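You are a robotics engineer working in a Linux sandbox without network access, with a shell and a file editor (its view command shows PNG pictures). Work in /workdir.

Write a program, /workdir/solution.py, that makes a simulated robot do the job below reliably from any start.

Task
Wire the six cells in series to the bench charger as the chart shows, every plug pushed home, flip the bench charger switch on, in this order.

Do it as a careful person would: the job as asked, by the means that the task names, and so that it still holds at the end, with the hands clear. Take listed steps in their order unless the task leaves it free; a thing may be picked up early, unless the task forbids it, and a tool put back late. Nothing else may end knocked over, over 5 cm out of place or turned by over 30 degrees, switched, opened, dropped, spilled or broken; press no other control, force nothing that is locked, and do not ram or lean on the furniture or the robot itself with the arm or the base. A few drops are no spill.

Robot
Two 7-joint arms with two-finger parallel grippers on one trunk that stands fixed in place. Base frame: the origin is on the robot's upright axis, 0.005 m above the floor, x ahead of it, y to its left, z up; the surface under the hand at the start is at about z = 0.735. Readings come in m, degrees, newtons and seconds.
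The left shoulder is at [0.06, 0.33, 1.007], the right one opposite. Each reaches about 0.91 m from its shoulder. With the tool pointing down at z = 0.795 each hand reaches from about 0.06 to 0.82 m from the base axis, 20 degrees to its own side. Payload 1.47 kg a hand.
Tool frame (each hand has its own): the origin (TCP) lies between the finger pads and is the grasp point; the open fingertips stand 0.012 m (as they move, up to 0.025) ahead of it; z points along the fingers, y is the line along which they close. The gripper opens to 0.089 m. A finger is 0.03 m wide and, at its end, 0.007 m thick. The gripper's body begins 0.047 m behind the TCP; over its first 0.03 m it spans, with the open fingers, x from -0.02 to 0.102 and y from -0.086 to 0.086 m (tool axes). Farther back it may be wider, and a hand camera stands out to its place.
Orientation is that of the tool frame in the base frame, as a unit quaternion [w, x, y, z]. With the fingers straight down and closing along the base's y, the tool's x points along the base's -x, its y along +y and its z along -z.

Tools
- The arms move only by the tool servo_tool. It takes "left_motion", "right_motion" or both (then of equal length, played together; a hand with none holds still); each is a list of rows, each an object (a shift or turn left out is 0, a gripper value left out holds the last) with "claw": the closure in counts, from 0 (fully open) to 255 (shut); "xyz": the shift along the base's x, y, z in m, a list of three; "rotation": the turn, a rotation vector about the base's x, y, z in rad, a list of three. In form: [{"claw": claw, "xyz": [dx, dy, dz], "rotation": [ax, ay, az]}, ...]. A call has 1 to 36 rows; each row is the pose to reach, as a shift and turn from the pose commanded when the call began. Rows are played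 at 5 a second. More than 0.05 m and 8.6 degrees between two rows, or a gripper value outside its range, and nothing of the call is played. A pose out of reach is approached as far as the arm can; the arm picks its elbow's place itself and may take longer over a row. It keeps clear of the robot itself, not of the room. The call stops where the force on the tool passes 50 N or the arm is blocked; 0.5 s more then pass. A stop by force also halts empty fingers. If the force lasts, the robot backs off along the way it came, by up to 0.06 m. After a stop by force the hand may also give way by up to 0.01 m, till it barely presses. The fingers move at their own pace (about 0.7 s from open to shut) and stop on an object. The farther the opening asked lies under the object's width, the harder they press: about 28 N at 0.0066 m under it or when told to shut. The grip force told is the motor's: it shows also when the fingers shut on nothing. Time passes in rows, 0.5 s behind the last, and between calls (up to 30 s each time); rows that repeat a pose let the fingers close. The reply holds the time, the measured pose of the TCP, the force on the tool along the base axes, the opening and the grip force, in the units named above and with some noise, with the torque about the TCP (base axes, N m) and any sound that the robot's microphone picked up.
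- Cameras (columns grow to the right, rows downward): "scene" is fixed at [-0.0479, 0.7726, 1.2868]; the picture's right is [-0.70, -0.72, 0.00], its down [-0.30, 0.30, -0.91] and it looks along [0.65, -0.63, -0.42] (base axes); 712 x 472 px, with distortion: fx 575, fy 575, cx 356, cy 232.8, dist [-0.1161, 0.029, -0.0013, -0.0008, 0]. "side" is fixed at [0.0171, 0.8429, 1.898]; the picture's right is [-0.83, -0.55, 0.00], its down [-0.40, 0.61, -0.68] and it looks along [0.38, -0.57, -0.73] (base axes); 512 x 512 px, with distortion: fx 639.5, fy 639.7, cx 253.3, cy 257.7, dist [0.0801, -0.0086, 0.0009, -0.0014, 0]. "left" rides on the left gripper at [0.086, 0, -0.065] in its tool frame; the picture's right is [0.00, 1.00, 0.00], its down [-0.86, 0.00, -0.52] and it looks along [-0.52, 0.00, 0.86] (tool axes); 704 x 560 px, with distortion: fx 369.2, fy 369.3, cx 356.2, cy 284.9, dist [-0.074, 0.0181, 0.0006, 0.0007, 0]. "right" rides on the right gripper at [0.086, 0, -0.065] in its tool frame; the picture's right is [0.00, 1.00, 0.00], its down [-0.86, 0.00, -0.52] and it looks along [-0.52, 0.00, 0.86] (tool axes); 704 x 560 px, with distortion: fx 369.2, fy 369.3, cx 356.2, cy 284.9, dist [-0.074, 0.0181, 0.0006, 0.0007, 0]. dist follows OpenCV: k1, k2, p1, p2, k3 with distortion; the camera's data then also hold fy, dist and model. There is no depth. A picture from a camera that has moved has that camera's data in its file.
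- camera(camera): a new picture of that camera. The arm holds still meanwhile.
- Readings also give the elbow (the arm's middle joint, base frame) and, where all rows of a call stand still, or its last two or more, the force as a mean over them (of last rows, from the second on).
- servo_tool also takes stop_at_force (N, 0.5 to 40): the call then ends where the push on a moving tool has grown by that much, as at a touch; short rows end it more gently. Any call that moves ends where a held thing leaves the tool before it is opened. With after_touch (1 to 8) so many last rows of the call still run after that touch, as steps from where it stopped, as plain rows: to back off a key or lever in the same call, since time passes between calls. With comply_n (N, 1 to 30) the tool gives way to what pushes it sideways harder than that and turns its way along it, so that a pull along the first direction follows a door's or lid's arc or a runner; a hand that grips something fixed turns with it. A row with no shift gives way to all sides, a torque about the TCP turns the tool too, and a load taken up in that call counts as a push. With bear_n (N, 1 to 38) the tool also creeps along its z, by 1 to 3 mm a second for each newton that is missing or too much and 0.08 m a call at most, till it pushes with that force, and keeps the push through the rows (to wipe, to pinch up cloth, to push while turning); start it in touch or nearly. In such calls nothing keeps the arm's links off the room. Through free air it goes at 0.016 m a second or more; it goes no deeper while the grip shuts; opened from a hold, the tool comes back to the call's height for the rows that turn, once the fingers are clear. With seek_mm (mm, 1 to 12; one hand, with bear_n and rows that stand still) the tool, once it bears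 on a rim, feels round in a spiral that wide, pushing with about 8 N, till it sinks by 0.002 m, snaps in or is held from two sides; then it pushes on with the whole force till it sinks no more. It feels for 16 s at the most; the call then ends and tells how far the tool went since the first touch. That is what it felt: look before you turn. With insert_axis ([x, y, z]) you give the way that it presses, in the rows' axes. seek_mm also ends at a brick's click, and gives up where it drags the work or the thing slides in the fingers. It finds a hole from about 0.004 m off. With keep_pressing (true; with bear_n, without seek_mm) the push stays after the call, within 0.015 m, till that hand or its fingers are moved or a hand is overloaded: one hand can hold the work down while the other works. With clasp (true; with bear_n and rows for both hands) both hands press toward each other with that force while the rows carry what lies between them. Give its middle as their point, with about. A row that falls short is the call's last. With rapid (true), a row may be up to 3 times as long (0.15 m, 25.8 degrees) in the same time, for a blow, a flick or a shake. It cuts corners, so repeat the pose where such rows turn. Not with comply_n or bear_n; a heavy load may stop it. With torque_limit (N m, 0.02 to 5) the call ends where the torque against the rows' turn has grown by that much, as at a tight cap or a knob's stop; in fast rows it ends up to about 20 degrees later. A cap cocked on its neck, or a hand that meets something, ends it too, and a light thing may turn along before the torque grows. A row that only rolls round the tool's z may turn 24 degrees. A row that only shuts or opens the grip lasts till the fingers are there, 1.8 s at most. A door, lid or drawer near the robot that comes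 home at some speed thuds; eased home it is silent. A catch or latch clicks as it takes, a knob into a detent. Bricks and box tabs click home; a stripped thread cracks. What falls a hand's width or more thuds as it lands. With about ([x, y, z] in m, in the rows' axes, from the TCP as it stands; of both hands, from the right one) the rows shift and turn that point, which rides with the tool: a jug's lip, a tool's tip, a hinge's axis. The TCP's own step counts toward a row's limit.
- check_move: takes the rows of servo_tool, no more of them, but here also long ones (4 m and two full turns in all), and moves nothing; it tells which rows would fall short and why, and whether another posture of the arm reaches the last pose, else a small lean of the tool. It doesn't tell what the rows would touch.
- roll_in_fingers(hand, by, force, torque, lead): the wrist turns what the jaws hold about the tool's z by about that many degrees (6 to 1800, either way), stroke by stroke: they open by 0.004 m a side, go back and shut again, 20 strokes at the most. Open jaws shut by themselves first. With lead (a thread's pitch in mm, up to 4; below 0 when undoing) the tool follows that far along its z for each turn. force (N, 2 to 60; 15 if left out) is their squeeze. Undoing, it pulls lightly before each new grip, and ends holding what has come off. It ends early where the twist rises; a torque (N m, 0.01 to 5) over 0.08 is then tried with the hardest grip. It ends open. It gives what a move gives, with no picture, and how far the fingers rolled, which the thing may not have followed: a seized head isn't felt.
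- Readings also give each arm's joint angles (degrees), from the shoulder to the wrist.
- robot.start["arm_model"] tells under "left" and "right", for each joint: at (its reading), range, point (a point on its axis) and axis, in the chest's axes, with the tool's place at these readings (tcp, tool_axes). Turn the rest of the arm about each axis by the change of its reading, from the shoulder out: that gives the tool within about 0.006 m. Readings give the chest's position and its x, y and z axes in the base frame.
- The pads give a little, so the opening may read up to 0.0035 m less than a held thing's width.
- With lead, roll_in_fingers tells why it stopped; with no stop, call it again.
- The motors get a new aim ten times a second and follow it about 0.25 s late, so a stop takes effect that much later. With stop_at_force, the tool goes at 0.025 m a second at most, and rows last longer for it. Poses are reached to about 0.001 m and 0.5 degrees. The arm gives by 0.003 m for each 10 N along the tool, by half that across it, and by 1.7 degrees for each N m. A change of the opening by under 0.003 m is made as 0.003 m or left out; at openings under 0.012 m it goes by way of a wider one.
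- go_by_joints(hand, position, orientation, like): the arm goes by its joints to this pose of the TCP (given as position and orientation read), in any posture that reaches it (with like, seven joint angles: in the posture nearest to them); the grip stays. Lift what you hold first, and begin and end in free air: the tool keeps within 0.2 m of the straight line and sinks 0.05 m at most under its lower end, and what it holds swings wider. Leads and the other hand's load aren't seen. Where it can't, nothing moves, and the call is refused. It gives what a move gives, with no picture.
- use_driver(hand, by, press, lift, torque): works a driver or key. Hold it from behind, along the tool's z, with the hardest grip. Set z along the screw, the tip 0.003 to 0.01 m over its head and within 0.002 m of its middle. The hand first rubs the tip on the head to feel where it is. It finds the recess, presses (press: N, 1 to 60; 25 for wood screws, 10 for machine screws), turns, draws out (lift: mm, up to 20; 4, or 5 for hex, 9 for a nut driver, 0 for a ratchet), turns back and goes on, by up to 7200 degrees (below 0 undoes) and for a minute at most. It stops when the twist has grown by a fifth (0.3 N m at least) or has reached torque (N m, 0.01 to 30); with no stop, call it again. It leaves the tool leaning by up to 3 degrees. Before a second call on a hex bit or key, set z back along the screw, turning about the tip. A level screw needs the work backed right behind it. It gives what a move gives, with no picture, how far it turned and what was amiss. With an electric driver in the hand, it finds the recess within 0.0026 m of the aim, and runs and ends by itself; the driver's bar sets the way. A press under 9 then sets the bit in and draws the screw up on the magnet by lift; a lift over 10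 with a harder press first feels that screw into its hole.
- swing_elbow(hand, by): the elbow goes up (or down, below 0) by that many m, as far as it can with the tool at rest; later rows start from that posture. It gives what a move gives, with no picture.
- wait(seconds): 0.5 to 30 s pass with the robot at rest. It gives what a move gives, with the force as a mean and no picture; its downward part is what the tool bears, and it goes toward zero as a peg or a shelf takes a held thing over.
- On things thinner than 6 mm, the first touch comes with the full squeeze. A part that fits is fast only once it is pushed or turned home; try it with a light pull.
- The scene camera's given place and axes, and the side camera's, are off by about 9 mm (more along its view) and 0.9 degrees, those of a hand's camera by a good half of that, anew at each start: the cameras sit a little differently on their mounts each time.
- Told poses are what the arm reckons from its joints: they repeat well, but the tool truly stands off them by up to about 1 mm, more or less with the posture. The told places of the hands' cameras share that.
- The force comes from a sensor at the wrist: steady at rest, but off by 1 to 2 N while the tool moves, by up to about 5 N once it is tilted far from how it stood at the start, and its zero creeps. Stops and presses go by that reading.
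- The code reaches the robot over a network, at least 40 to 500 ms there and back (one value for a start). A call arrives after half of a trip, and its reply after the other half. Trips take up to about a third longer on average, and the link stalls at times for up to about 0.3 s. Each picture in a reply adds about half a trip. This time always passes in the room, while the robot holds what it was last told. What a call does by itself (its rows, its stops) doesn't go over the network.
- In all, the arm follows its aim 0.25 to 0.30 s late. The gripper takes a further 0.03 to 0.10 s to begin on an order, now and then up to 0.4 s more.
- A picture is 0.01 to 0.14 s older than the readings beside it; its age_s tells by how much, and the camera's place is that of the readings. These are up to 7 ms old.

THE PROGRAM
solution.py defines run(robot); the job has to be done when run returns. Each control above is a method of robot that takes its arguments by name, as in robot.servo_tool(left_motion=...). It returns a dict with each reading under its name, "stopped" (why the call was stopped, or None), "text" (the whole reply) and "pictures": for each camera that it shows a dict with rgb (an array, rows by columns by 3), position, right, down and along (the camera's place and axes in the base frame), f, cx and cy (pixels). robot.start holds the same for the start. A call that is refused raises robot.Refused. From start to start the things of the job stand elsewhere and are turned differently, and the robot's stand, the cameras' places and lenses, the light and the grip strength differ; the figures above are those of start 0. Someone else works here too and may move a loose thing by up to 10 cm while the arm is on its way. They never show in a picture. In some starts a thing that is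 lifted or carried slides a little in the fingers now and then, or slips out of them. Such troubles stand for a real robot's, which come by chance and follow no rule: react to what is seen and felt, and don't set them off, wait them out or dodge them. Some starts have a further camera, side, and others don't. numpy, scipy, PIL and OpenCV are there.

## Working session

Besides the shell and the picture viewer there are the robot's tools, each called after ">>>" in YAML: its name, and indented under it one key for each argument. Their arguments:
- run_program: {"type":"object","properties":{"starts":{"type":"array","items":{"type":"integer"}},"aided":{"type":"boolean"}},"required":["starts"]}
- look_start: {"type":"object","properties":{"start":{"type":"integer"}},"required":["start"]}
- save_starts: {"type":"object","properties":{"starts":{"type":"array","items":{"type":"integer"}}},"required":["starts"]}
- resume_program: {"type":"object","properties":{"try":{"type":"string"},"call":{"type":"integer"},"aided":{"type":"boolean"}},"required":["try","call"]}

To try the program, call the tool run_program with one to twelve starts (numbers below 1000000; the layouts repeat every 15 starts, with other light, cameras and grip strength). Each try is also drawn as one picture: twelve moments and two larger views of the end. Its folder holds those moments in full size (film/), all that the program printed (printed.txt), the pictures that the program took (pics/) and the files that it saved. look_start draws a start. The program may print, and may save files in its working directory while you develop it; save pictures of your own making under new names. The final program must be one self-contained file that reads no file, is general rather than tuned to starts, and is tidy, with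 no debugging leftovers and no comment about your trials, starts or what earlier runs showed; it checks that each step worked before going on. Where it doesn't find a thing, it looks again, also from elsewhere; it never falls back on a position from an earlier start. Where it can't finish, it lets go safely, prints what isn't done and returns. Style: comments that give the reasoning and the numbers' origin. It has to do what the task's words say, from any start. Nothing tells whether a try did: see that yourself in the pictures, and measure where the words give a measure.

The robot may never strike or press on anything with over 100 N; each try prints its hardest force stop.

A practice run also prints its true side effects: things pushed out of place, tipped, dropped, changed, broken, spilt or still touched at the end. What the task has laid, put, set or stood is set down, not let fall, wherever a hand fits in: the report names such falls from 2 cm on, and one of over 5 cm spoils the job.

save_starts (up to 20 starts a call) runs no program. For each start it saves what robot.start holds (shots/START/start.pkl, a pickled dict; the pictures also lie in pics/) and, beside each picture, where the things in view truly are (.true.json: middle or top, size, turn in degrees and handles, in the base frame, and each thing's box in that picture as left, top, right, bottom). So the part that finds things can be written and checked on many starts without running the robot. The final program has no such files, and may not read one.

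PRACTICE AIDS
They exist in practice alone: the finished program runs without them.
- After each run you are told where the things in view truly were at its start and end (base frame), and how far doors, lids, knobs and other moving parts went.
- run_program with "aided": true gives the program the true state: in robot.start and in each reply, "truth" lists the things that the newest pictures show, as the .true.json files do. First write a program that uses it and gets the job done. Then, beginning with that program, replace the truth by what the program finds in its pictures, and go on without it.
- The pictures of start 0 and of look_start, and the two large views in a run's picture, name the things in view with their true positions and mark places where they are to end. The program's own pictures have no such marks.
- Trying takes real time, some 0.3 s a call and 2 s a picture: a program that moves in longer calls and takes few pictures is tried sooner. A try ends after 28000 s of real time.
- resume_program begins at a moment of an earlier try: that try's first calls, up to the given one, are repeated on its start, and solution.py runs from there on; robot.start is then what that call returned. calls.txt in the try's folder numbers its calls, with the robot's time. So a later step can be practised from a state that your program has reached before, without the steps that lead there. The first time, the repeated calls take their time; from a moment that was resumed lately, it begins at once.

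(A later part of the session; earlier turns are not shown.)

>>> run_program:
  starts: [1501,7502,30003,91504,600005,123457,777009,9010,33342,450013,850514,240000]

```text
start 1501: the program ran to its end; ended at 1032 s after 606 calls; force stops 0; side effects: none; picture: runs/047_start1501/film.png
truly, at the start (base frame, m): blue lead middle [0.53, 0.211, 0.743]; blue plug middle [0.464, 0.262, 0.746], turned -114.0 degrees; blue plug middle [0.446, 0.224, 0.746], turned -114.0 degrees; blue lead middle [0.64, 0.313, 0.743]; blue plug middle [0.565, 0.352, 0.746], turned -102.0 degrees; blue plug middle [0.556, 0.311, 0.746], turned -102.0 degrees; blue lead middle [0.558, 0.36, 0.743]; blue plug middle [0.484, 0.402, 0.746], turned -105.0 degrees; blue plug middle [0.474, 0.361, 0.746], turned -105.0 degrees; blue lead middle [0.819, 0.248, 0.743]; blue plug middle [0.735, 0.257, 0.746], turned -82.0 degrees; blue plug middle [0.741, 0.216, 0.746], turned -82.0 degrees; blue lead middle [0.781, 0.329, 0.743]; blue plug middle [0.727, 0.395, 0.746], turned -126.0 degrees; blue plug middle [0.703, 0.361, 0.746], turned -126.0 degrees; red lead middle [0.719, -0.295, 0.743]
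truly, at the end (base frame, m): blue lead middle [0.696, -0.007, 0.929]; blue plug middle [0.698, -0.033, 0.847], turned 51.0 degrees; blue plug middle [0.699, 0.015, 0.847], turned 81.0 degrees; blue lead middle [0.642, -0.01, 0.886]; blue plug middle [0.609, 0.018, 0.847], turned 119.0 degrees; blue plug middle [0.608, -0.03, 0.847], turned -27.0 degrees; blue lead middle [0.694, 0.085, 0.928]; blue plug middle [0.701, 0.057, 0.847], turned 56.0 degrees; blue plug middle [0.702, 0.105, 0.847], turned 87.0 degrees; blue lead middle [0.646, 0.08, 0.887]; blue plug middle [0.612, 0.108, 0.847], turned 130.0 degrees; blue plug middle [0.611, 0.06, 0.847], turned -24.0 degrees; blue lead middle [0.655, 0.168, 0.921]; blue plug middle [0.613, 0.15, 0.847], turned 61.0 degrees; blue plug middle [0.703, 0.147, 0.847], turned 63.0 degrees; red lead middle [0.751, -0.117, 0.867]
all plugs are home and the charger is on

start 7502: the program ran to its end; ended at 974 s after 622 calls; force stops 0; side effects: none; picture: runs/047_start7502/film.png
truly, at the start (base frame, m): blue lead middle [0.64, 0.281, 0.735]; blue plug middle [0.556, 0.286, 0.738], turned -79.0 degrees; blue plug middle [0.563, 0.245, 0.738], turned -79.0 degrees; blue lead middle [0.568, 0.355, 0.735]; blue plug middle [0.497, 0.4, 0.738], turned -108.0 degrees; blue plug middle [0.484, 0.36, 0.738], turned -108.0 degrees; blue lead middle [0.742, 0.384, 0.735]; blue plug middle [0.693, 0.434, 0.738], turned -126.0 degrees; blue plug middle [0.669, 0.4, 0.738], turned -126.0 degrees; blue lead middle [0.811, 0.221, 0.735]; blue plug middle [0.747, 0.277, 0.738], turned -116.0 degrees; blue plug middle [0.728, 0.239, 0.738], turned -116.0 degrees; blue lead middle [0.856, 0.378, 0.735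]; blue plug middle [0.772, 0.372, 0.738], turned -71.0 degrees; blue plug middle [0.785, 0.332, 0.738], turned -72.0 degrees; red lead middle [0.669, -0.264, 0.735]
truly, at the end (base frame, m): blue lead middle [0.732, 0.096, 0.882]; blue plug middle [0.7, 0.126, 0.839], turned 131.0 degrees; blue plug middle [0.694, 0.078, 0.839], turned -31.0 degrees; blue lead middle [0.683, 0.017, 0.92]; blue plug middle [0.685, -0.011, 0.839], turned 50.0 degrees; blue plug middle [0.69, 0.036, 0.839], turned 86.0 degrees; blue lead middle [0.585, 0.008, 0.903]; blue plug middle [0.595, -0.002, 0.839], turned 85.0 degrees; blue plug middle [0.6, 0.046, 0.839], turned 168.0 degrees; blue lead middle [0.642, 0.107, 0.878]; blue plug middle [0.61, 0.136, 0.839], turned 124.0 degrees; blue plug middle [0.605, 0.088, 0.839], turned -23.0 degrees; blue lead middle [0.661, 0.144, 0.884]; blue plug middle [0.704, 0.168, 0.839], turned 89.0 degrees; blue plug middle [0.615, 0.177, 0.839], turned -3.0 degrees; red lead middle [0.731, -0.099, 0.863]
all plugs are home and the charger is on

start 30003: the program ran to its end; ended at 927 s after 593 calls; force stops 0; side effects: none; picture: runs/047_start30003/film.png
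truly, at the start (base frame, m): blue lead middle [0.569, 0.198, 0.75]; blue plug middle [0.501, 0.241, 0.753], turned -117.0 degrees; blue plug middle [0.482, 0.204, 0.753], turned -117.0 degrees; blue lead middle [0.676, 0.322, 0.75]; blue plug middle [0.59, 0.329, 0.753], turned -75.0 degrees; blue plug middle [0.601, 0.289, 0.753], turned -75.0 degrees; blue lead middle [0.565, 0.423, 0.75]; blue plug middle [0.482, 0.407, 0.753], turned -65.0 degrees; blue plug middle [0.5, 0.369, 0.753], turned -65.0 degrees; blue lead middle [0.838, 0.19, 0.75]; blue plug middle [0.774, 0.245, 0.753], turned -116.0 degrees; blue plug middle [0.756, 0.207, 0.753], turned -116.0 degrees; blue lead middle [0.787, 0.322, 0.75]; blue plug middle [0.731, 0.385, 0.753], turned -124.0 degrees; blue plug middle [0.707, 0.351, 0.753], turned -124.0 degrees; red lead middle [0.532, -0.267, 0.75]
truly, at the end (base frame, m): blue lead middle [0.633, 0.076, 0.903]; blue plug middle [0.599, 0.1, 0.854], turned 142.0 degrees; blue plug middle [0.596, 0.052, 0.854], turned -22.0 degrees; blue lead middle [0.722, 0.061, 0.897]; blue plug middle [0.689, 0.094, 0.854], turned 132.0 degrees; blue plug middle [0.686, 0.046, 0.854], turned -40.0 degrees; blue lead middle [0.716, -0.027, 0.897]; blue plug middle [0.683, 0.004, 0.854], turned 128.0 degrees; blue plug middle [0.68, -0.044, 0.854], turned -38.0 degrees; blue lead middle [0.644, 0.159, 0.928]; blue plug middle [0.602, 0.141, 0.854], turned 49.0 degrees; blue plug middle [0.691, 0.136, 0.854], turned 67.0 degrees; blue lead middle [0.588, -0.01, 0.936]; blue plug middle [0.59, -0.038, 0.854], turned 55.0 degrees; blue plug middle [0.593, 0.01, 0.854], turned 80.0 degrees; red lead middle [0.73, -0.136, 0.876]
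all plugs are home and the charger is on

start 91504: the program ran to its end; ended at 965 s after 601 calls; force stops 0; side effects: none; picture: runs/047_start91504/film.png
truly, at the start (base frame, m): blue lead middle [0.667, 0.196, 0.745]; blue plug middle [0.607, 0.248, 0.748], turned -118.0 degrees; blue plug middle [0.587, 0.211, 0.748], turned -118.0 degrees; blue lead middle [0.699, 0.295, 0.745]; blue plug middle [0.624, 0.337, 0.748], turned -101.0 degrees; blue plug middle [0.616, 0.296, 0.748], turned -101.0 degrees; blue lead middle [0.514, 0.383, 0.745]; blue plug middle [0.434, 0.413, 0.748], turned -96.0 degrees; blue plug middle [0.43, 0.371, 0.748], turned -96.0 degrees; blue lead middle [0.798, 0.203, 0.745]; blue plug middle [0.725, 0.238, 0.748], turned -109.0 degrees; blue plug middle [0.712, 0.199, 0.748], turned -110.0 degrees; blue lead middle [0.801, 0.355, 0.745]; blue plug middle [0.717, 0.363, 0.748], turned -81.0 degrees; blue plug middle [0.723, 0.322, 0.748], turned -81.0 degrees; red lead middle [0.643, -0.311, 0.747]
truly, at the end (base frame, m): blue lead middle [0.711, 0.058, 0.897]; blue plug middle [0.672, 0.087, 0.849], turned 144.0 degrees; blue plug middle [0.673, 0.039, 0.849], turned -32.0 degrees; blue lead middle [0.579, -0.022, 0.93]; blue plug middle [0.586, -0.054, 0.849], turned 45.0 degrees; blue plug middle [0.584, -0.006, 0.849], turned 88.0 degrees; blue lead middle [0.672, -0.024, 0.931]; blue plug middle [0.676, -0.051, 0.849], turned 49.0 degrees; blue plug middle [0.674, -0.003, 0.849], turned 88.0 degrees; blue lead middle [0.632, 0.099, 0.898]; blue plug middle [0.67, 0.129, 0.849], turned 113.0 degrees; blue plug middle [0.58, 0.126, 0.849], turned -5.0 degrees; blue lead middle [0.617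, 0.058, 0.889]; blue plug middle [0.582, 0.084, 0.849], turned 127.0 degrees; blue plug middle [0.583, 0.036, 0.849], turned -24.0 degrees; red lead middle [0.737, -0.139, 0.875]
all plugs are home and the charger is on

start 600005: the program ran to its end; ended at 1170 s after 624 calls; force stops 0; side effects: none; picture: runs/047_start600005/film.png
truly, at the start (base frame, m): blue lead middle [0.663, 0.312, 0.735]; blue plug middle [0.583, 0.341, 0.738], turned -95.0 degrees; blue plug middle [0.579, 0.299, 0.738], turned -95.0 degrees; blue lead middle [0.496, 0.373, 0.735]; blue plug middle [0.411, 0.368, 0.738], turned -72.0 degrees; blue plug middle [0.424, 0.328, 0.738], turned -72.0 degrees; blue lead middle [0.505, 0.498, 0.735]; blue plug middle [0.422, 0.484, 0.738], turned -66.0 degrees; blue plug middle [0.439, 0.446, 0.738], turned -66.0 degrees; blue lead middle [0.826, 0.325, 0.735]; blue plug middle [0.742, 0.311, 0.738], turned -66.0 degrees; blue plug middle [0.759, 0.273, 0.738], turned -66.0 degrees; blue lead middle [0.779, 0.387, 0.735]; blue plug middle [0.712, 0.439, 0.738], turned -113.0 degrees; blue plug middle [0.696, 0.4, 0.738], turned -113.0 degrees; red lead middle [0.534, -0.167, 0.735]
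truly, at the end (base frame, m): blue lead middle [0.612, 0.164, 0.881]; blue plug middle [0.577, 0.19, 0.84], turned 132.0 degrees; blue plug middle [0.577, 0.142, 0.84], turned -22.0 degrees; blue lead middle [0.702, 0.162, 0.881]; blue plug middle [0.667, 0.189, 0.84], turned 130.0 degrees; blue plug middle [0.667, 0.141, 0.84], turned -25.0 degrees; blue lead middle [0.7, 0.071, 0.878]; blue plug middle [0.666, 0.099, 0.84], turned 124.0 degrees; blue plug middle [0.665, 0.051, 0.84], turned -26.0 degrees; blue lead middle [0.627, 0.202, 0.886]; blue plug middle [0.668, 0.231, 0.84], turned 107.0 degrees; blue plug middle [0.578, 0.232, 0.84], turned -18.0 degrees; blue lead middle [0.567, 0.081, 0.92]; blue plug middle [0.575, 0.052, 0.84], turned 58.0 degrees; blue plug middle [0.576, 0.1, 0.84], turned 87.0 degrees; red lead middle [0.696, -0.025, 0.834]
all plugs are home and the charger is on

start 123457: the program ran to its end; ended at 1052 s after 605 calls; force stops 0; side effects: none; picture: runs/047_start123457/film.png
truly, at the start (base frame, m): blue lead middle [0.548, 0.128, 0.777]; blue plug middle [0.492, 0.095, 0.755], turned -56.0 degrees; blue plug middle [0.515, 0.06, 0.755], turned -57.0 degrees; blue lead middle [0.525, 0.326, 0.753]; blue plug middle [0.445, 0.293, 0.755], turned -56.0 degrees; blue plug middle [0.475, 0.26, 0.755], turned -50.0 degrees; blue lead middle [0.525, 0.332, 0.755]; blue plug middle [0.469, 0.397, 0.755], turned -128.0 degrees; blue plug middle [0.45, 0.367, 0.755], turned -128.0 degrees; blue lead middle [0.798, 0.197, 0.752]; blue plug middle [0.714, 0.207, 0.755], turned -82.0 degrees; blue plug middle [0.719, 0.166, 0.755], turned -83.0 degrees; blue lead middle [0.852, 0.332, 0.752]; blue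 plug middle [0.768, 0.321, 0.755], turned -68.0 degrees; blue plug middle [0.783, 0.282, 0.755], turned -68.0 degrees; red lead middle [0.664, -0.344, 0.752]
truly, at the end (base frame, m): blue lead middle [0.564, -0.041, 0.898]; blue plug middle [0.592, -0.022, 0.856], turned 4.0 degrees; blue plug middle [0.59, -0.07, 0.856], turned 107.0 degrees; blue lead middle [0.68, 0.045, 0.937]; blue plug middle [0.683, 0.016, 0.856], turned 54.0 degrees; blue plug middle [0.685, 0.064, 0.856], turned 89.0 degrees; blue lead middle [0.67, -0.043, 0.936]; blue plug middle [0.68, -0.074, 0.856], turned 46.0 degrees; blue plug middle [0.682, -0.026, 0.856], turned 103.0 degrees; blue lead middle [0.629, 0.04, 0.898]; blue plug middle [0.595, 0.068, 0.856], turned 132.0 degrees; blue plug middle [0.593, 0.02, 0.856], turned -31.0 degrees; blue lead middle [0.646, 0.081, 0.893]; blue plug middle [0.687, 0.107, 0.856], turned 91.0 degrees; blue plug middle [0.597, 0.11, 0.856], turned -15.0 degrees; red lead middle [0.731, -0.159, 0.875]
all plugs are home and the charger is on

start 777009: the program ran to its end; ended at 1205 s after 619 calls; force stops 0; side effects: none; picture: runs/047_start777009/film.png
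truly, at the start (base frame, m): blue lead middle [0.539, 0.173, 0.75]; blue plug middle [0.496, 0.174, 0.742], turned -109.0 degrees; blue plug middle [0.482, 0.135, 0.742], turned -109.0 degrees; blue lead middle [0.622, 0.398, 0.739]; blue plug middle [0.551, 0.352, 0.742], turned -43.0 degrees; blue plug middle [0.582, 0.323, 0.742], turned -43.0 degrees; blue lead middle [0.497, 0.386, 0.739]; blue plug middle [0.424, 0.429, 0.742], turned -106.0 degrees; blue plug middle [0.413, 0.388, 0.742], turned -106.0 degrees; blue lead middle [0.832, 0.328, 0.739]; blue plug middle [0.751, 0.305, 0.742], turned -59.0 degrees; blue plug middle [0.772, 0.269, 0.742], turned -59.0 degrees; blue lead middle [0.757, 0.475, 0.739]; blue plug middle [0.685, 0.43, 0.742], turned -43.0 degrees; blue plug middle [0.716, 0.401, 0.742], turned -43.0 degrees; red lead middle [0.733, -0.275, 0.741]
truly, at the end (base frame, m): blue lead middle [0.632, 0.208, 0.895]; blue plug middle [0.597, 0.186, 0.843], turned -66.0 degrees; blue plug middle [0.686, 0.201, 0.843], turned 137.0 degrees; blue lead middle [0.731, 0.137, 0.882]; blue plug middle [0.693, 0.159, 0.843], turned 128.0 degrees; blue plug middle [0.7, 0.112, 0.843], turned -26.0 degrees; blue lead middle [0.711, 0.051, 0.925]; blue plug middle [0.715, 0.023, 0.843], turned 53.0 degrees; blue plug middle [0.707, 0.07, 0.843], turned 88.0 degrees; blue lead middle [0.642, 0.123, 0.882]; blue plug middle [0.604, 0.145, 0.844], turned 128.0 degrees; blue plug middle [0.612, 0.098, 0.843], turned -21.0 degrees; blue lead middle [0.656, 0.033, 0.882]; blue plug middle [0.618, 0.056, 0.843], turned 127.0 degrees; blue plug middle [0.626, 0.009, 0.843], turned -29.0 degrees; red lead middle [0.781, -0.052, 0.862]
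all plugs are home and the charger is on

start 9010: the program ran to its end; ended at 1028 s after 627 calls; force stops 0; side effects: none; picture: runs/047_start9010/film.png
truly, at the start (base frame, m): blue lead middle [0.545, 0.324, 0.743]; blue plug middle [0.468, 0.324, 0.746], turned -88.0 degrees; blue plug middle [0.469, 0.282, 0.746], turned -88.0 degrees; blue lead middle [0.498, 0.456, 0.743]; blue plug middle [0.417, 0.48, 0.746], turned -92.0 degrees; blue plug middle [0.416, 0.438, 0.746], turned -92.0 degrees; blue lead middle [0.585, 0.55, 0.743]; blue plug middle [0.5, 0.553, 0.746], turned -78.0 degrees; blue plug middle [0.509, 0.512, 0.746], turned -78.0 degrees; blue lead middle [0.776, 0.387, 0.743]; blue plug middle [0.695, 0.41, 0.746], turned -91.0 degrees; blue plug middle [0.694, 0.368, 0.746], turned -91.0 degrees; blue lead middle [0.79, 0.486, 0.743]; blue plug middle [0.713, 0.52, 0.746], turned -99.0 degrees; blue plug middle [0.706, 0.478, 0.746], turned -99.0 degrees; red lead middle [0.75, -0.135, 0.743]
truly, at the end (base frame, m): blue lead middle [0.64, 0.251, 0.89]; blue plug middle [0.682, 0.282, 0.847], turned 137.0 degrees; blue plug middle [0.592, 0.276, 0.847], turned -2.0 degrees; blue lead middle [0.686, 0.129, 0.929]; blue plug middle [0.692, 0.102, 0.847], turned 56.0 degrees; blue plug middle [0.69, 0.15, 0.847], turned 86.0 degrees; blue lead middle [0.679, 0.22, 0.928]; blue plug middle [0.687, 0.192, 0.847], turned 65.0 degrees; blue plug middle [0.684, 0.24, 0.847], turned 89.0 degrees; blue lead middle [0.63, 0.21, 0.885]; blue plug middle [0.594, 0.234, 0.847], turned 128.0 degrees; blue plug middle [0.597, 0.186, 0.847], turned -19.0 degrees; blue lead middle [0.596, 0.125, 0.928]; blue plug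 middle [0.603, 0.096, 0.847], turned 59.0 degrees; blue plug middle [0.6, 0.144, 0.847], turned 85.0 degrees; red lead middle [0.754, 0.013, 0.871]
all plugs are home and the charger is on

start 33342: the program ran to its end; ended at 985 s after 597 calls; force stops 0; side effects: none; picture: runs/047_start33342/film.png
truly, at the start (base frame, m): blue lead middle [0.683, 0.259, 0.745]; blue plug middle [0.604, 0.239, 0.748], turned -57.0 degrees; blue plug middle [0.627, 0.204, 0.748], turned -57.0 degrees; blue lead middle [0.671, 0.323, 0.745]; blue plug middle [0.591, 0.351, 0.748], turned -95.0 degrees; blue plug middle [0.587, 0.31, 0.748], turned -95.0 degrees; blue lead middle [0.674, 0.424, 0.745]; blue plug middle [0.59, 0.435, 0.748], turned -83.0 degrees; blue plug middle [0.595, 0.393, 0.748], turned -83.0 degrees; blue lead middle [0.81, 0.245, 0.745]; blue plug middle [0.73, 0.274, 0.748], turned -96.0 degrees; blue plug middle [0.726, 0.232, 0.748], turned -96.0 degrees; blue lead middle [0.853, 0.38, 0.745]; blue plug middle [0.77, 0.366, 0.748], turned -66.0 degrees; blue plug middle [0.787, 0.327, 0.748], turned -66.0 degrees; red lead middle [0.652, -0.296, 0.745]
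truly, at the end (base frame, m): blue lead middle [0.652, -0.022, 0.894]; blue plug middle [0.613, 0.009, 0.849], turned 130.0 degrees; blue plug middle [0.619, -0.039, 0.849], turned -42.0 degrees; blue lead middle [0.73, 0.084, 0.89]; blue plug middle [0.693, 0.109, 0.849], turned 128.0 degrees; blue plug middle [0.697, 0.061, 0.849], turned -30.0 degrees; blue lead middle [0.705, -0.001, 0.931]; blue plug middle [0.708, -0.029, 0.849], turned 48.0 degrees; blue plug middle [0.703, 0.019, 0.849], turned 86.0 degrees; blue lead middle [0.64, 0.075, 0.889]; blue plug middle [0.603, 0.098, 0.849], turned 131.0 degrees; blue plug middle [0.609, 0.05, 0.849], turned -26.0 degrees; blue lead middle [0.652, 0.116, 0.894]; blue plug middle [0.688, 0.15, 0.849], turned 102.0 degrees; blue plug middle [0.598, 0.14, 0.849], turned -13.0 degrees; red lead middle [0.775, -0.108, 0.872]
all plugs are home and the charger is on

start 450013: the program ran to its end; ended at 1072 s after 619 calls; force stops 0; side effects: none; picture: runs/047_start450013/film.png
truly, at the start (base frame, m): blue lead middle [0.567, 0.195, 0.744]; blue plug middle [0.487, 0.224, 0.747], turned -95.0 degrees; blue plug middle [0.483, 0.182, 0.747], turned -95.0 degrees; blue lead middle [0.661, 0.219, 0.744]; blue plug middle [0.603, 0.281, 0.747], turned -122.0 degrees; blue plug middle [0.581, 0.245, 0.747], turned -122.0 degrees; blue lead middle [0.59, 0.371, 0.744]; blue plug middle [0.505, 0.367, 0.747], turned -73.0 degrees; blue plug middle [0.518, 0.327, 0.747], turned -73.0 degrees; blue lead middle [0.865, 0.192, 0.744]; blue plug middle [0.78, 0.194, 0.747], turned -77.0 degrees; blue plug middle [0.79, 0.153, 0.747], turned -77.0 degrees; blue lead middle [0.839, 0.287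, 0.744]; blue plug middle [0.756, 0.305, 0.747], turned -87.0 degrees; blue plug middle [0.758, 0.263, 0.747], turned -87.0 degrees; red lead middle [0.548, -0.315, 0.747]
truly, at the end (base frame, m): blue lead middle [0.7, 0.025, 0.929]; blue plug middle [0.706, -0.005, 0.848], turned 32.0 degrees; blue plug middle [0.711, 0.043, 0.848], turned 95.0 degrees; blue lead middle [0.604, -0.056, 0.93]; blue plug middle [0.607, -0.085, 0.848], turned 48.0 degrees; blue plug middle [0.612, -0.037, 0.848], turned 82.0 degrees; blue lead middle [0.69, -0.065, 0.929]; blue plug middle [0.696, -0.094, 0.848], turned 46.0 degrees; blue plug middle [0.701, -0.047, 0.848], turned 88.0 degrees; blue lead middle [0.672, 0.063, 0.884]; blue plug middle [0.715, 0.085, 0.848], turned 86.0 degrees; blue plug middle [0.625, 0.095, 0.848], turned -14.0 degrees; blue lead middle [0.653, 0.023, 0.888]; blue plug middle [0.623, 0.054, 0.848], turned 121.0 degrees; blue plug middle [0.616, 0.004, 0.848], turned -25.0 degrees; red lead middle [0.744, -0.189, 0.875]
all plugs are home and the charger is on

start 850514: the program ran to its end; ended at 1005 s after 599 calls; force stops 0; side effects: none; picture: runs/047_start850514/film.png
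truly, at the start (base frame, m): blue lead middle [0.48, 0.134, 0.747]; blue plug middle [0.423, 0.127, 0.749], turned -96.0 degrees; blue plug middle [0.418, 0.085, 0.749], turned -95.0 degrees; blue lead middle [0.518, 0.322, 0.746]; blue plug middle [0.436, 0.3, 0.749], turned -60.0 degrees; blue plug middle [0.458, 0.263, 0.749], turned -60.0 degrees; blue lead middle [0.662, 0.367, 0.746]; blue plug middle [0.581, 0.39, 0.749], turned -91.0 degrees; blue plug middle [0.58, 0.348, 0.749], turned -91.0 degrees; blue lead middle [0.83, 0.197, 0.746]; blue plug middle [0.771, 0.257, 0.749], turned -121.0 degrees; blue plug middle [0.749, 0.221, 0.749], turned -121.0 degrees; blue lead middle [0.757, 0.254, 0.746]; blue plug middle [0.675, 0.275, 0.749], turned -90.0 degrees; blue plug middle [0.675, 0.233, 0.749], turned -90.0 degrees; red lead middle [0.639, -0.31, 0.745]
truly, at the end (base frame, m): blue lead middle [0.579, 0.044, 0.885]; blue plug middle [0.554, 0.038, 0.85], turned 107.0 degrees; blue plug middle [0.555, 0.086, 0.85], turned -57.0 degrees; blue lead middle [0.678, -0.033, 0.891]; blue plug middle [0.644, -0.004, 0.85], turned 125.0 degrees; blue plug middle [0.644, -0.052, 0.85], turned -35.0 degrees; blue lead middle [0.679, 0.058, 0.89]; blue plug middle [0.645, 0.086, 0.85], turned 129.0 degrees; blue plug middle [0.644, 0.038, 0.85], turned -28.0 degrees; blue lead middle [0.601, 0.138, 0.873]; blue plug middle [0.555, 0.128, 0.85], turned -135.0 degrees; blue plug middle [0.645, 0.128, 0.85], turned 176.0 degrees; blue lead middle [0.586, -0.031, 0.886]; blue plug middle [0.554, -0.004, 0.85], turned 107.0 degrees; blue plug middle [0.554, -0.052, 0.85], turned -21.0 degrees; red lead middle [0.699, -0.137, 0.871]
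all plugs are home and the charger is on

start 240000: the program ran to its end; ended at 988 s after 595 calls; force stops 0; side effects: none; picture: runs/047_start240000/film.png
truly, at the start (base frame, m): blue lead middle [0.474, 0.168, 0.737]; blue plug middle [0.409, 0.222, 0.74], turned -115.0 degrees; blue plug middle [0.391, 0.184, 0.74], turned -115.0 degrees; blue lead middle [0.584, 0.35, 0.737]; blue plug middle [0.517, 0.402, 0.74], turned -113.0 degrees; blue plug middle [0.501, 0.363, 0.74], turned -113.0 degrees; blue lead middle [0.672, 0.424, 0.737]; blue plug middle [0.612, 0.484, 0.74], turned -120.0 degrees; blue plug middle [0.591, 0.447, 0.74], turned -120.0 degrees; blue lead middle [0.816, 0.338, 0.737]; blue plug middle [0.732, 0.326, 0.74], turned -67.0 degrees; blue plug middle [0.748, 0.288, 0.74], turned -67.0 degrees; blue lead middle [0.833, 0.4, 0.737]; blue plug middle [0.763, 0.444, 0.74], turned -109.0 degrees; blue plug middle [0.748, 0.405, 0.74], turned -105.0 degrees; red lead middle [0.566, -0.226, 0.736]
truly, at the end (base frame, m): blue lead middle [0.666, 0.056, 0.922]; blue plug middle [0.672, 0.028, 0.841], turned 54.0 degrees; blue plug middle [0.672, 0.076, 0.841], turned 85.0 degrees; blue lead middle [0.666, 0.146, 0.922]; blue plug middle [0.672, 0.118, 0.841], turned 62.0 degrees; blue plug middle [0.672, 0.166, 0.841], turned 86.0 degrees; blue lead middle [0.576, 0.055, 0.922]; blue plug middle [0.582, 0.027, 0.841], turned 62.0 degrees; blue plug middle [0.582, 0.076, 0.841], turned 85.0 degrees; blue lead middle [0.615, 0.14, 0.878]; blue plug middle [0.582, 0.166, 0.841], turned 120.0 degrees; blue plug middle [0.582, 0.117, 0.841], turned -14.0 degrees; blue lead middle [0.623, 0.227, 0.915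]; blue plug middle [0.582, 0.207, 0.841], turned 54.0 degrees; blue plug middle [0.672, 0.208, 0.841], turned 72.0 degrees; red lead middle [0.726, -0.054, 0.858]
all plugs are home and the charger is on
```

```bash
cd /workdir && ls runs/047_start1501 runs/047_start1501/film; ls runs/047_start1501/pics | tail -12; tail -5 runs/047_start1501/calls.txt; cat runs/047_start1501/printed.txt; cat runs/047_start1501/pics/$(ls runs/047_start1501/pics | grep json | tail -1) | head -c 900; md5sum solution.py
```

```text
runs/047_start1501:
calls.txt
film
film.png
pics
printed.txt
solution.py

runs/047_start1501/film:
00_0s.png
01_38s.png
02_78s.png
03_113s.png
04_163s.png
05_228s.png
06_360s.png
07_496s.png
08_646s.png
09_758s.png
10_890s.png
11_1032s.png
631_left.json
631_left.png
632_right.json
632_right.png
646_right.json
646_right.png
648_left.json
648_left.png
651_right.json
651_right.png
661_right.json
661_right.png
602 1025.8 s servo_tool
603 1028.1 s servo_tool
604 1028.3 s camera
605 1030.2 s go_by_joints
606 1031.8 s go_by_joints
all plugs are home and the charger is on
{"position": [0.6086, -0.2376, 1.125], "right": [0.3125, -0.9499, 0.0016], "down": [-0.9445, -0.3104, 0.1079], "along": [-0.102, -0.0352, -0.9942], "f": 369.2, "cx": 356.2, "cy": 284.9, "fy": 369.3, "dist": [-0.074, 0.0181, 0.0006, 0.0007, 0], "model": "radial", "age_s": 0.039}443dacfed91f898910c1625eeb1df201  solution.py
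```

```bash
cd /workdir && cat > endv.py <<'E'
import glob,cv2,numpy as np,sys,os
def grid(ims,n): return np.vstack([np.hstack(ims[i:i+n]) for i in range(0,len(ims),n)])
A=[];B=[]
for d in sorted(glob.glob('runs/047_*')):
    key=lambda f:int(os.path.basename(f).split('_')[0])
    r=sorted(glob.glob(d+'/pics/*_right.png'),key=key)
    for L,f,box in ((A,r[-1],(90,70,490,370)),(B,r[-3],(130,20,530,320))):
        im=cv2.imread(f)[box[1]:box[3],box[0]:box[2]].copy(); im=cv2.resize(im,None,fx=1.2,fy=1.2)
        cv2.putText(im,d.split('start')[1],(5,20),0,0.6,(0,255,255),2); L.append(im)
cv2.imwrite('v/end_a.png',grid(A,4)); cv2.imwrite('v/end_b.png',grid(B,4))
E
python endv.py
```

```text
(no output)
```

View /workdir/v/end_a.png

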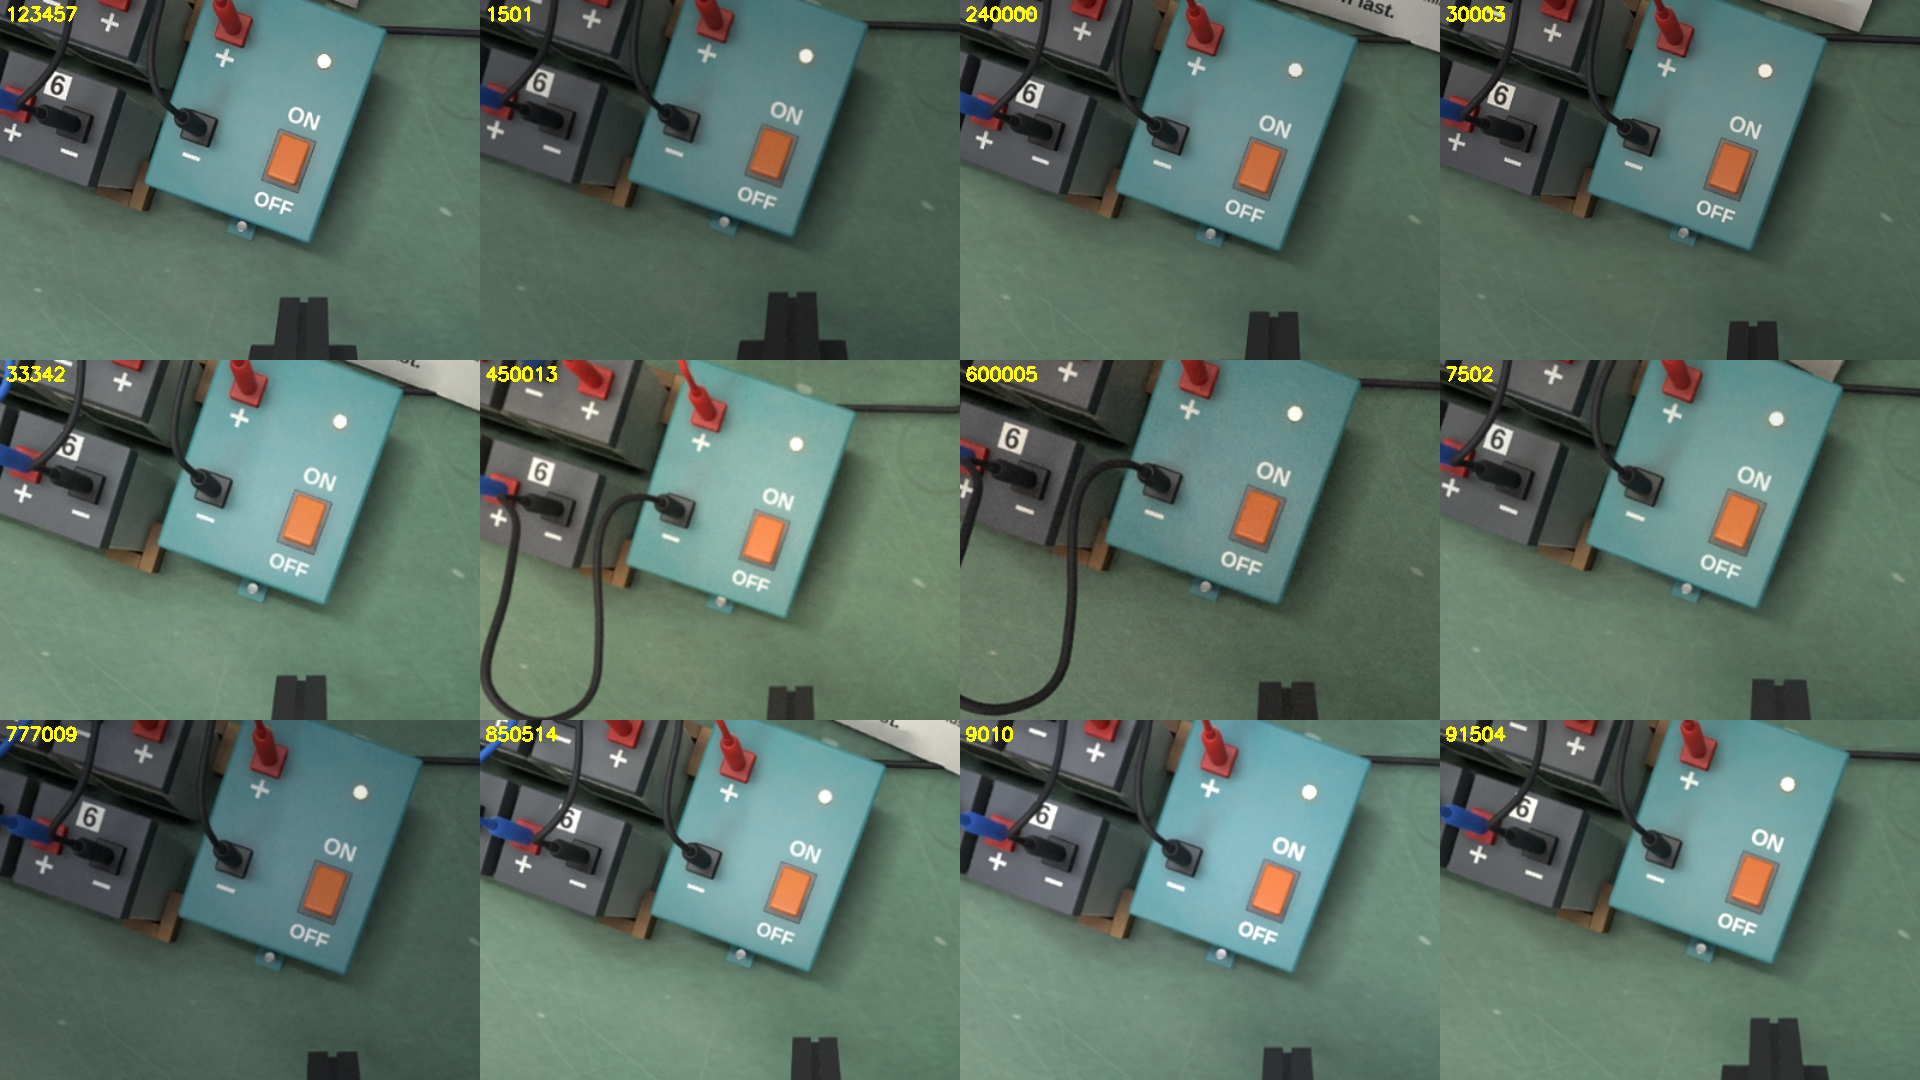

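View /workdir/v/end_b.png

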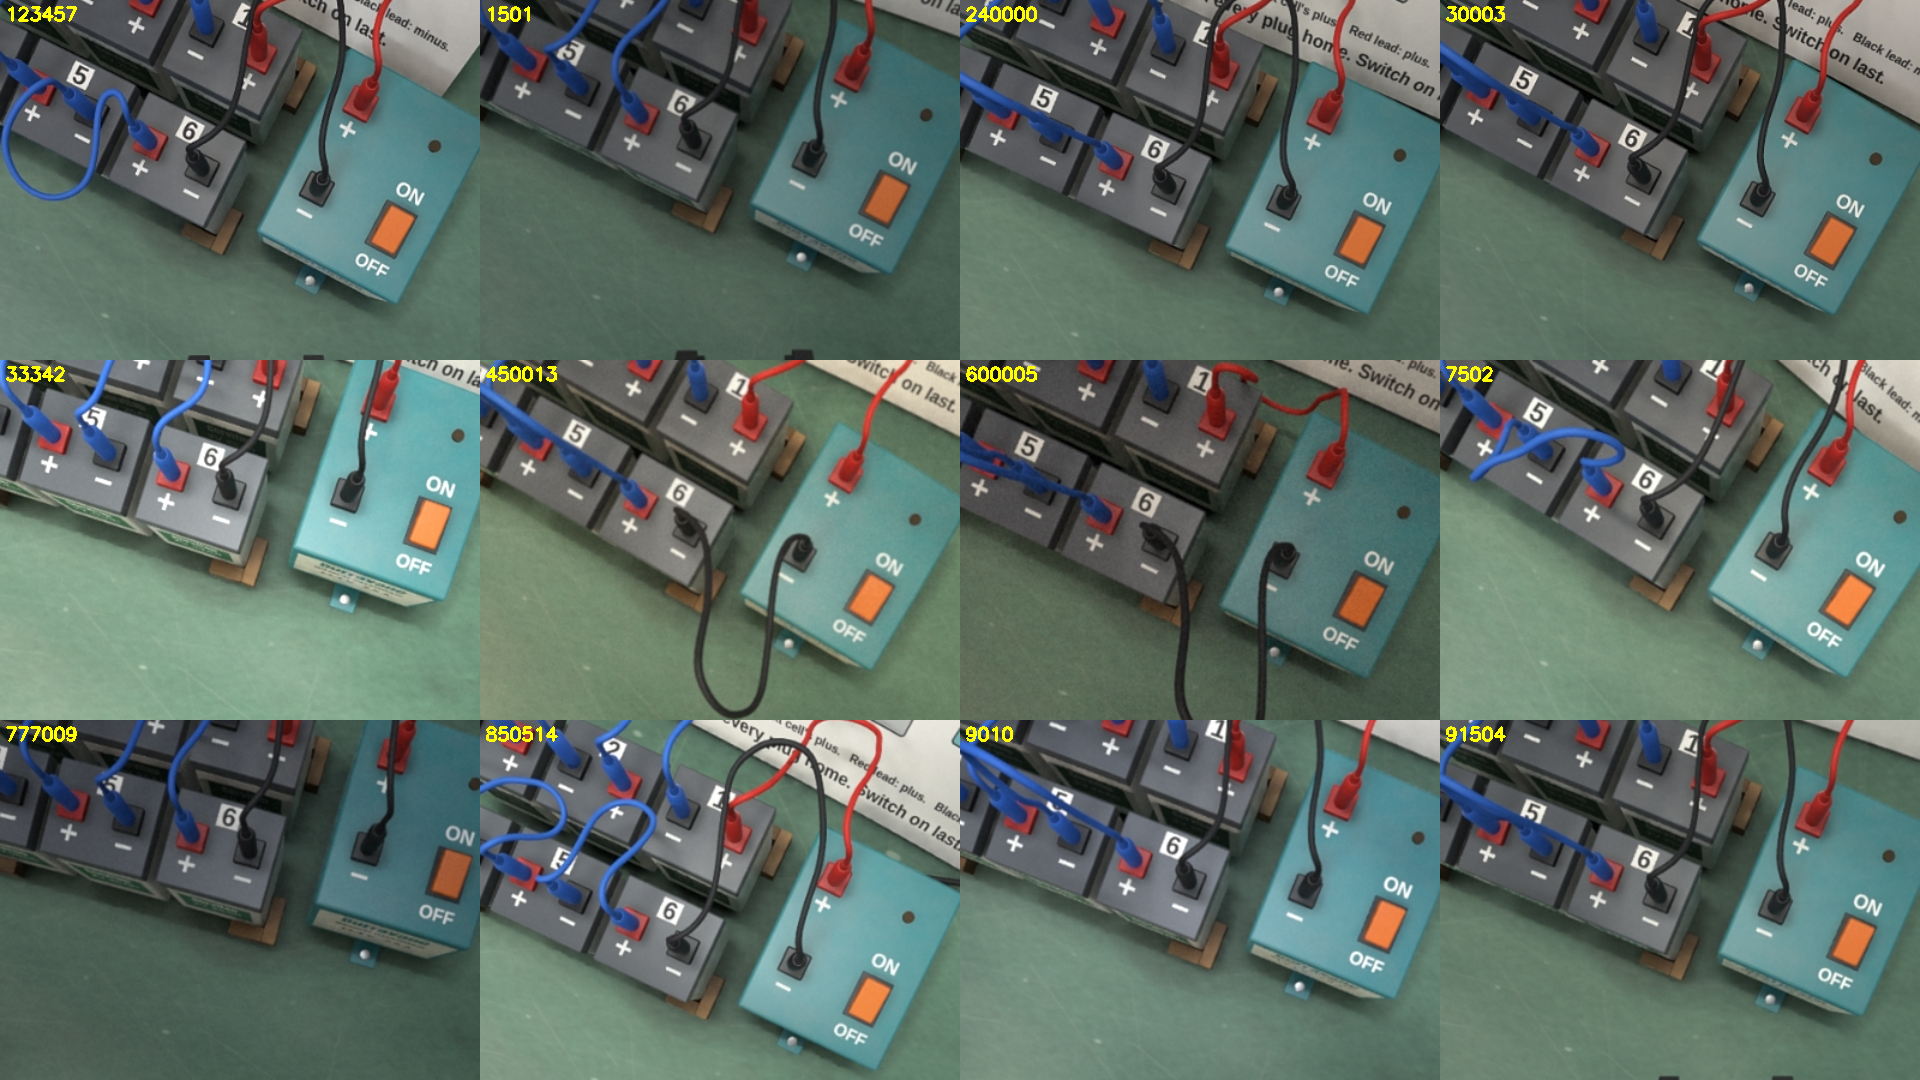

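```bash
cd /workdir && python - <<'E'
import glob
for r in ('046','047'):
  for d in sorted(glob.glob('runs/%s_*'%r)):
    L=[l.split() for l in open(d+'/calls.txt') if l[0].isdigit()]
    s=''.join(l[3][0] for l in L)
    print(d[5:],[(i+1,L[i][1],s[max(i-16,0):i]+'W'+s[i+1:i+5]) for i in range(len(s)-1) if s[i]=='w' and s[i+1]!='c'], {' '.join(l[4:]) for l in L}-{''})
E
cmp solution.py runs/047_start1501/solution.py && echo same
```

```text
046_start150 [] set()
046_start152 [(53, '81.6', 'scssssssssssgcccWssss'), (350, '604.9', 'csscssccssssscccWssgs')] set()
046_start154 [] set()
046_start155 [(90, '147.9', 'csscssccssssscccWssgs')] set()
046_start156 [(90, '134.9', 'csscssccssssscccWssgs')] set()
046_start157 [(76, '129.9', 'csssssgscwcsccccWssgs')] set()
046_start158 [] set()
046_start159 [(564, '949.6', 'csscssccssssscccWssgs'), (593, '997.7', 'csscssccssssscccWssgs')] set()
046_start160 [(556, '895.7', 'csscssccssssscccWssgs')] set()
046_start161 [] set()
046_start162 [] set()
046_start164 [] set()
047_start123457 [] set()
047_start1501 [] set()
047_start240000 [] set()
047_start30003 [] set()
047_start33342 [] set()
047_start450013 [] set()
047_start600005 [(87, '166.1', 'scscsscssccsssssWssgs')] set()
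047_start7502 [(50, '71.5', 'scgscssssssssssgWssss')] set()
047_start777009 [(550, '1072.8', 'scscsscssccsssssWssgs')] set()
047_start850514 [] set()
047_start9010 [(560, '920.3', 'scscsscssccsssssWssgs')] set()
047_start91504 [] set()
same
```

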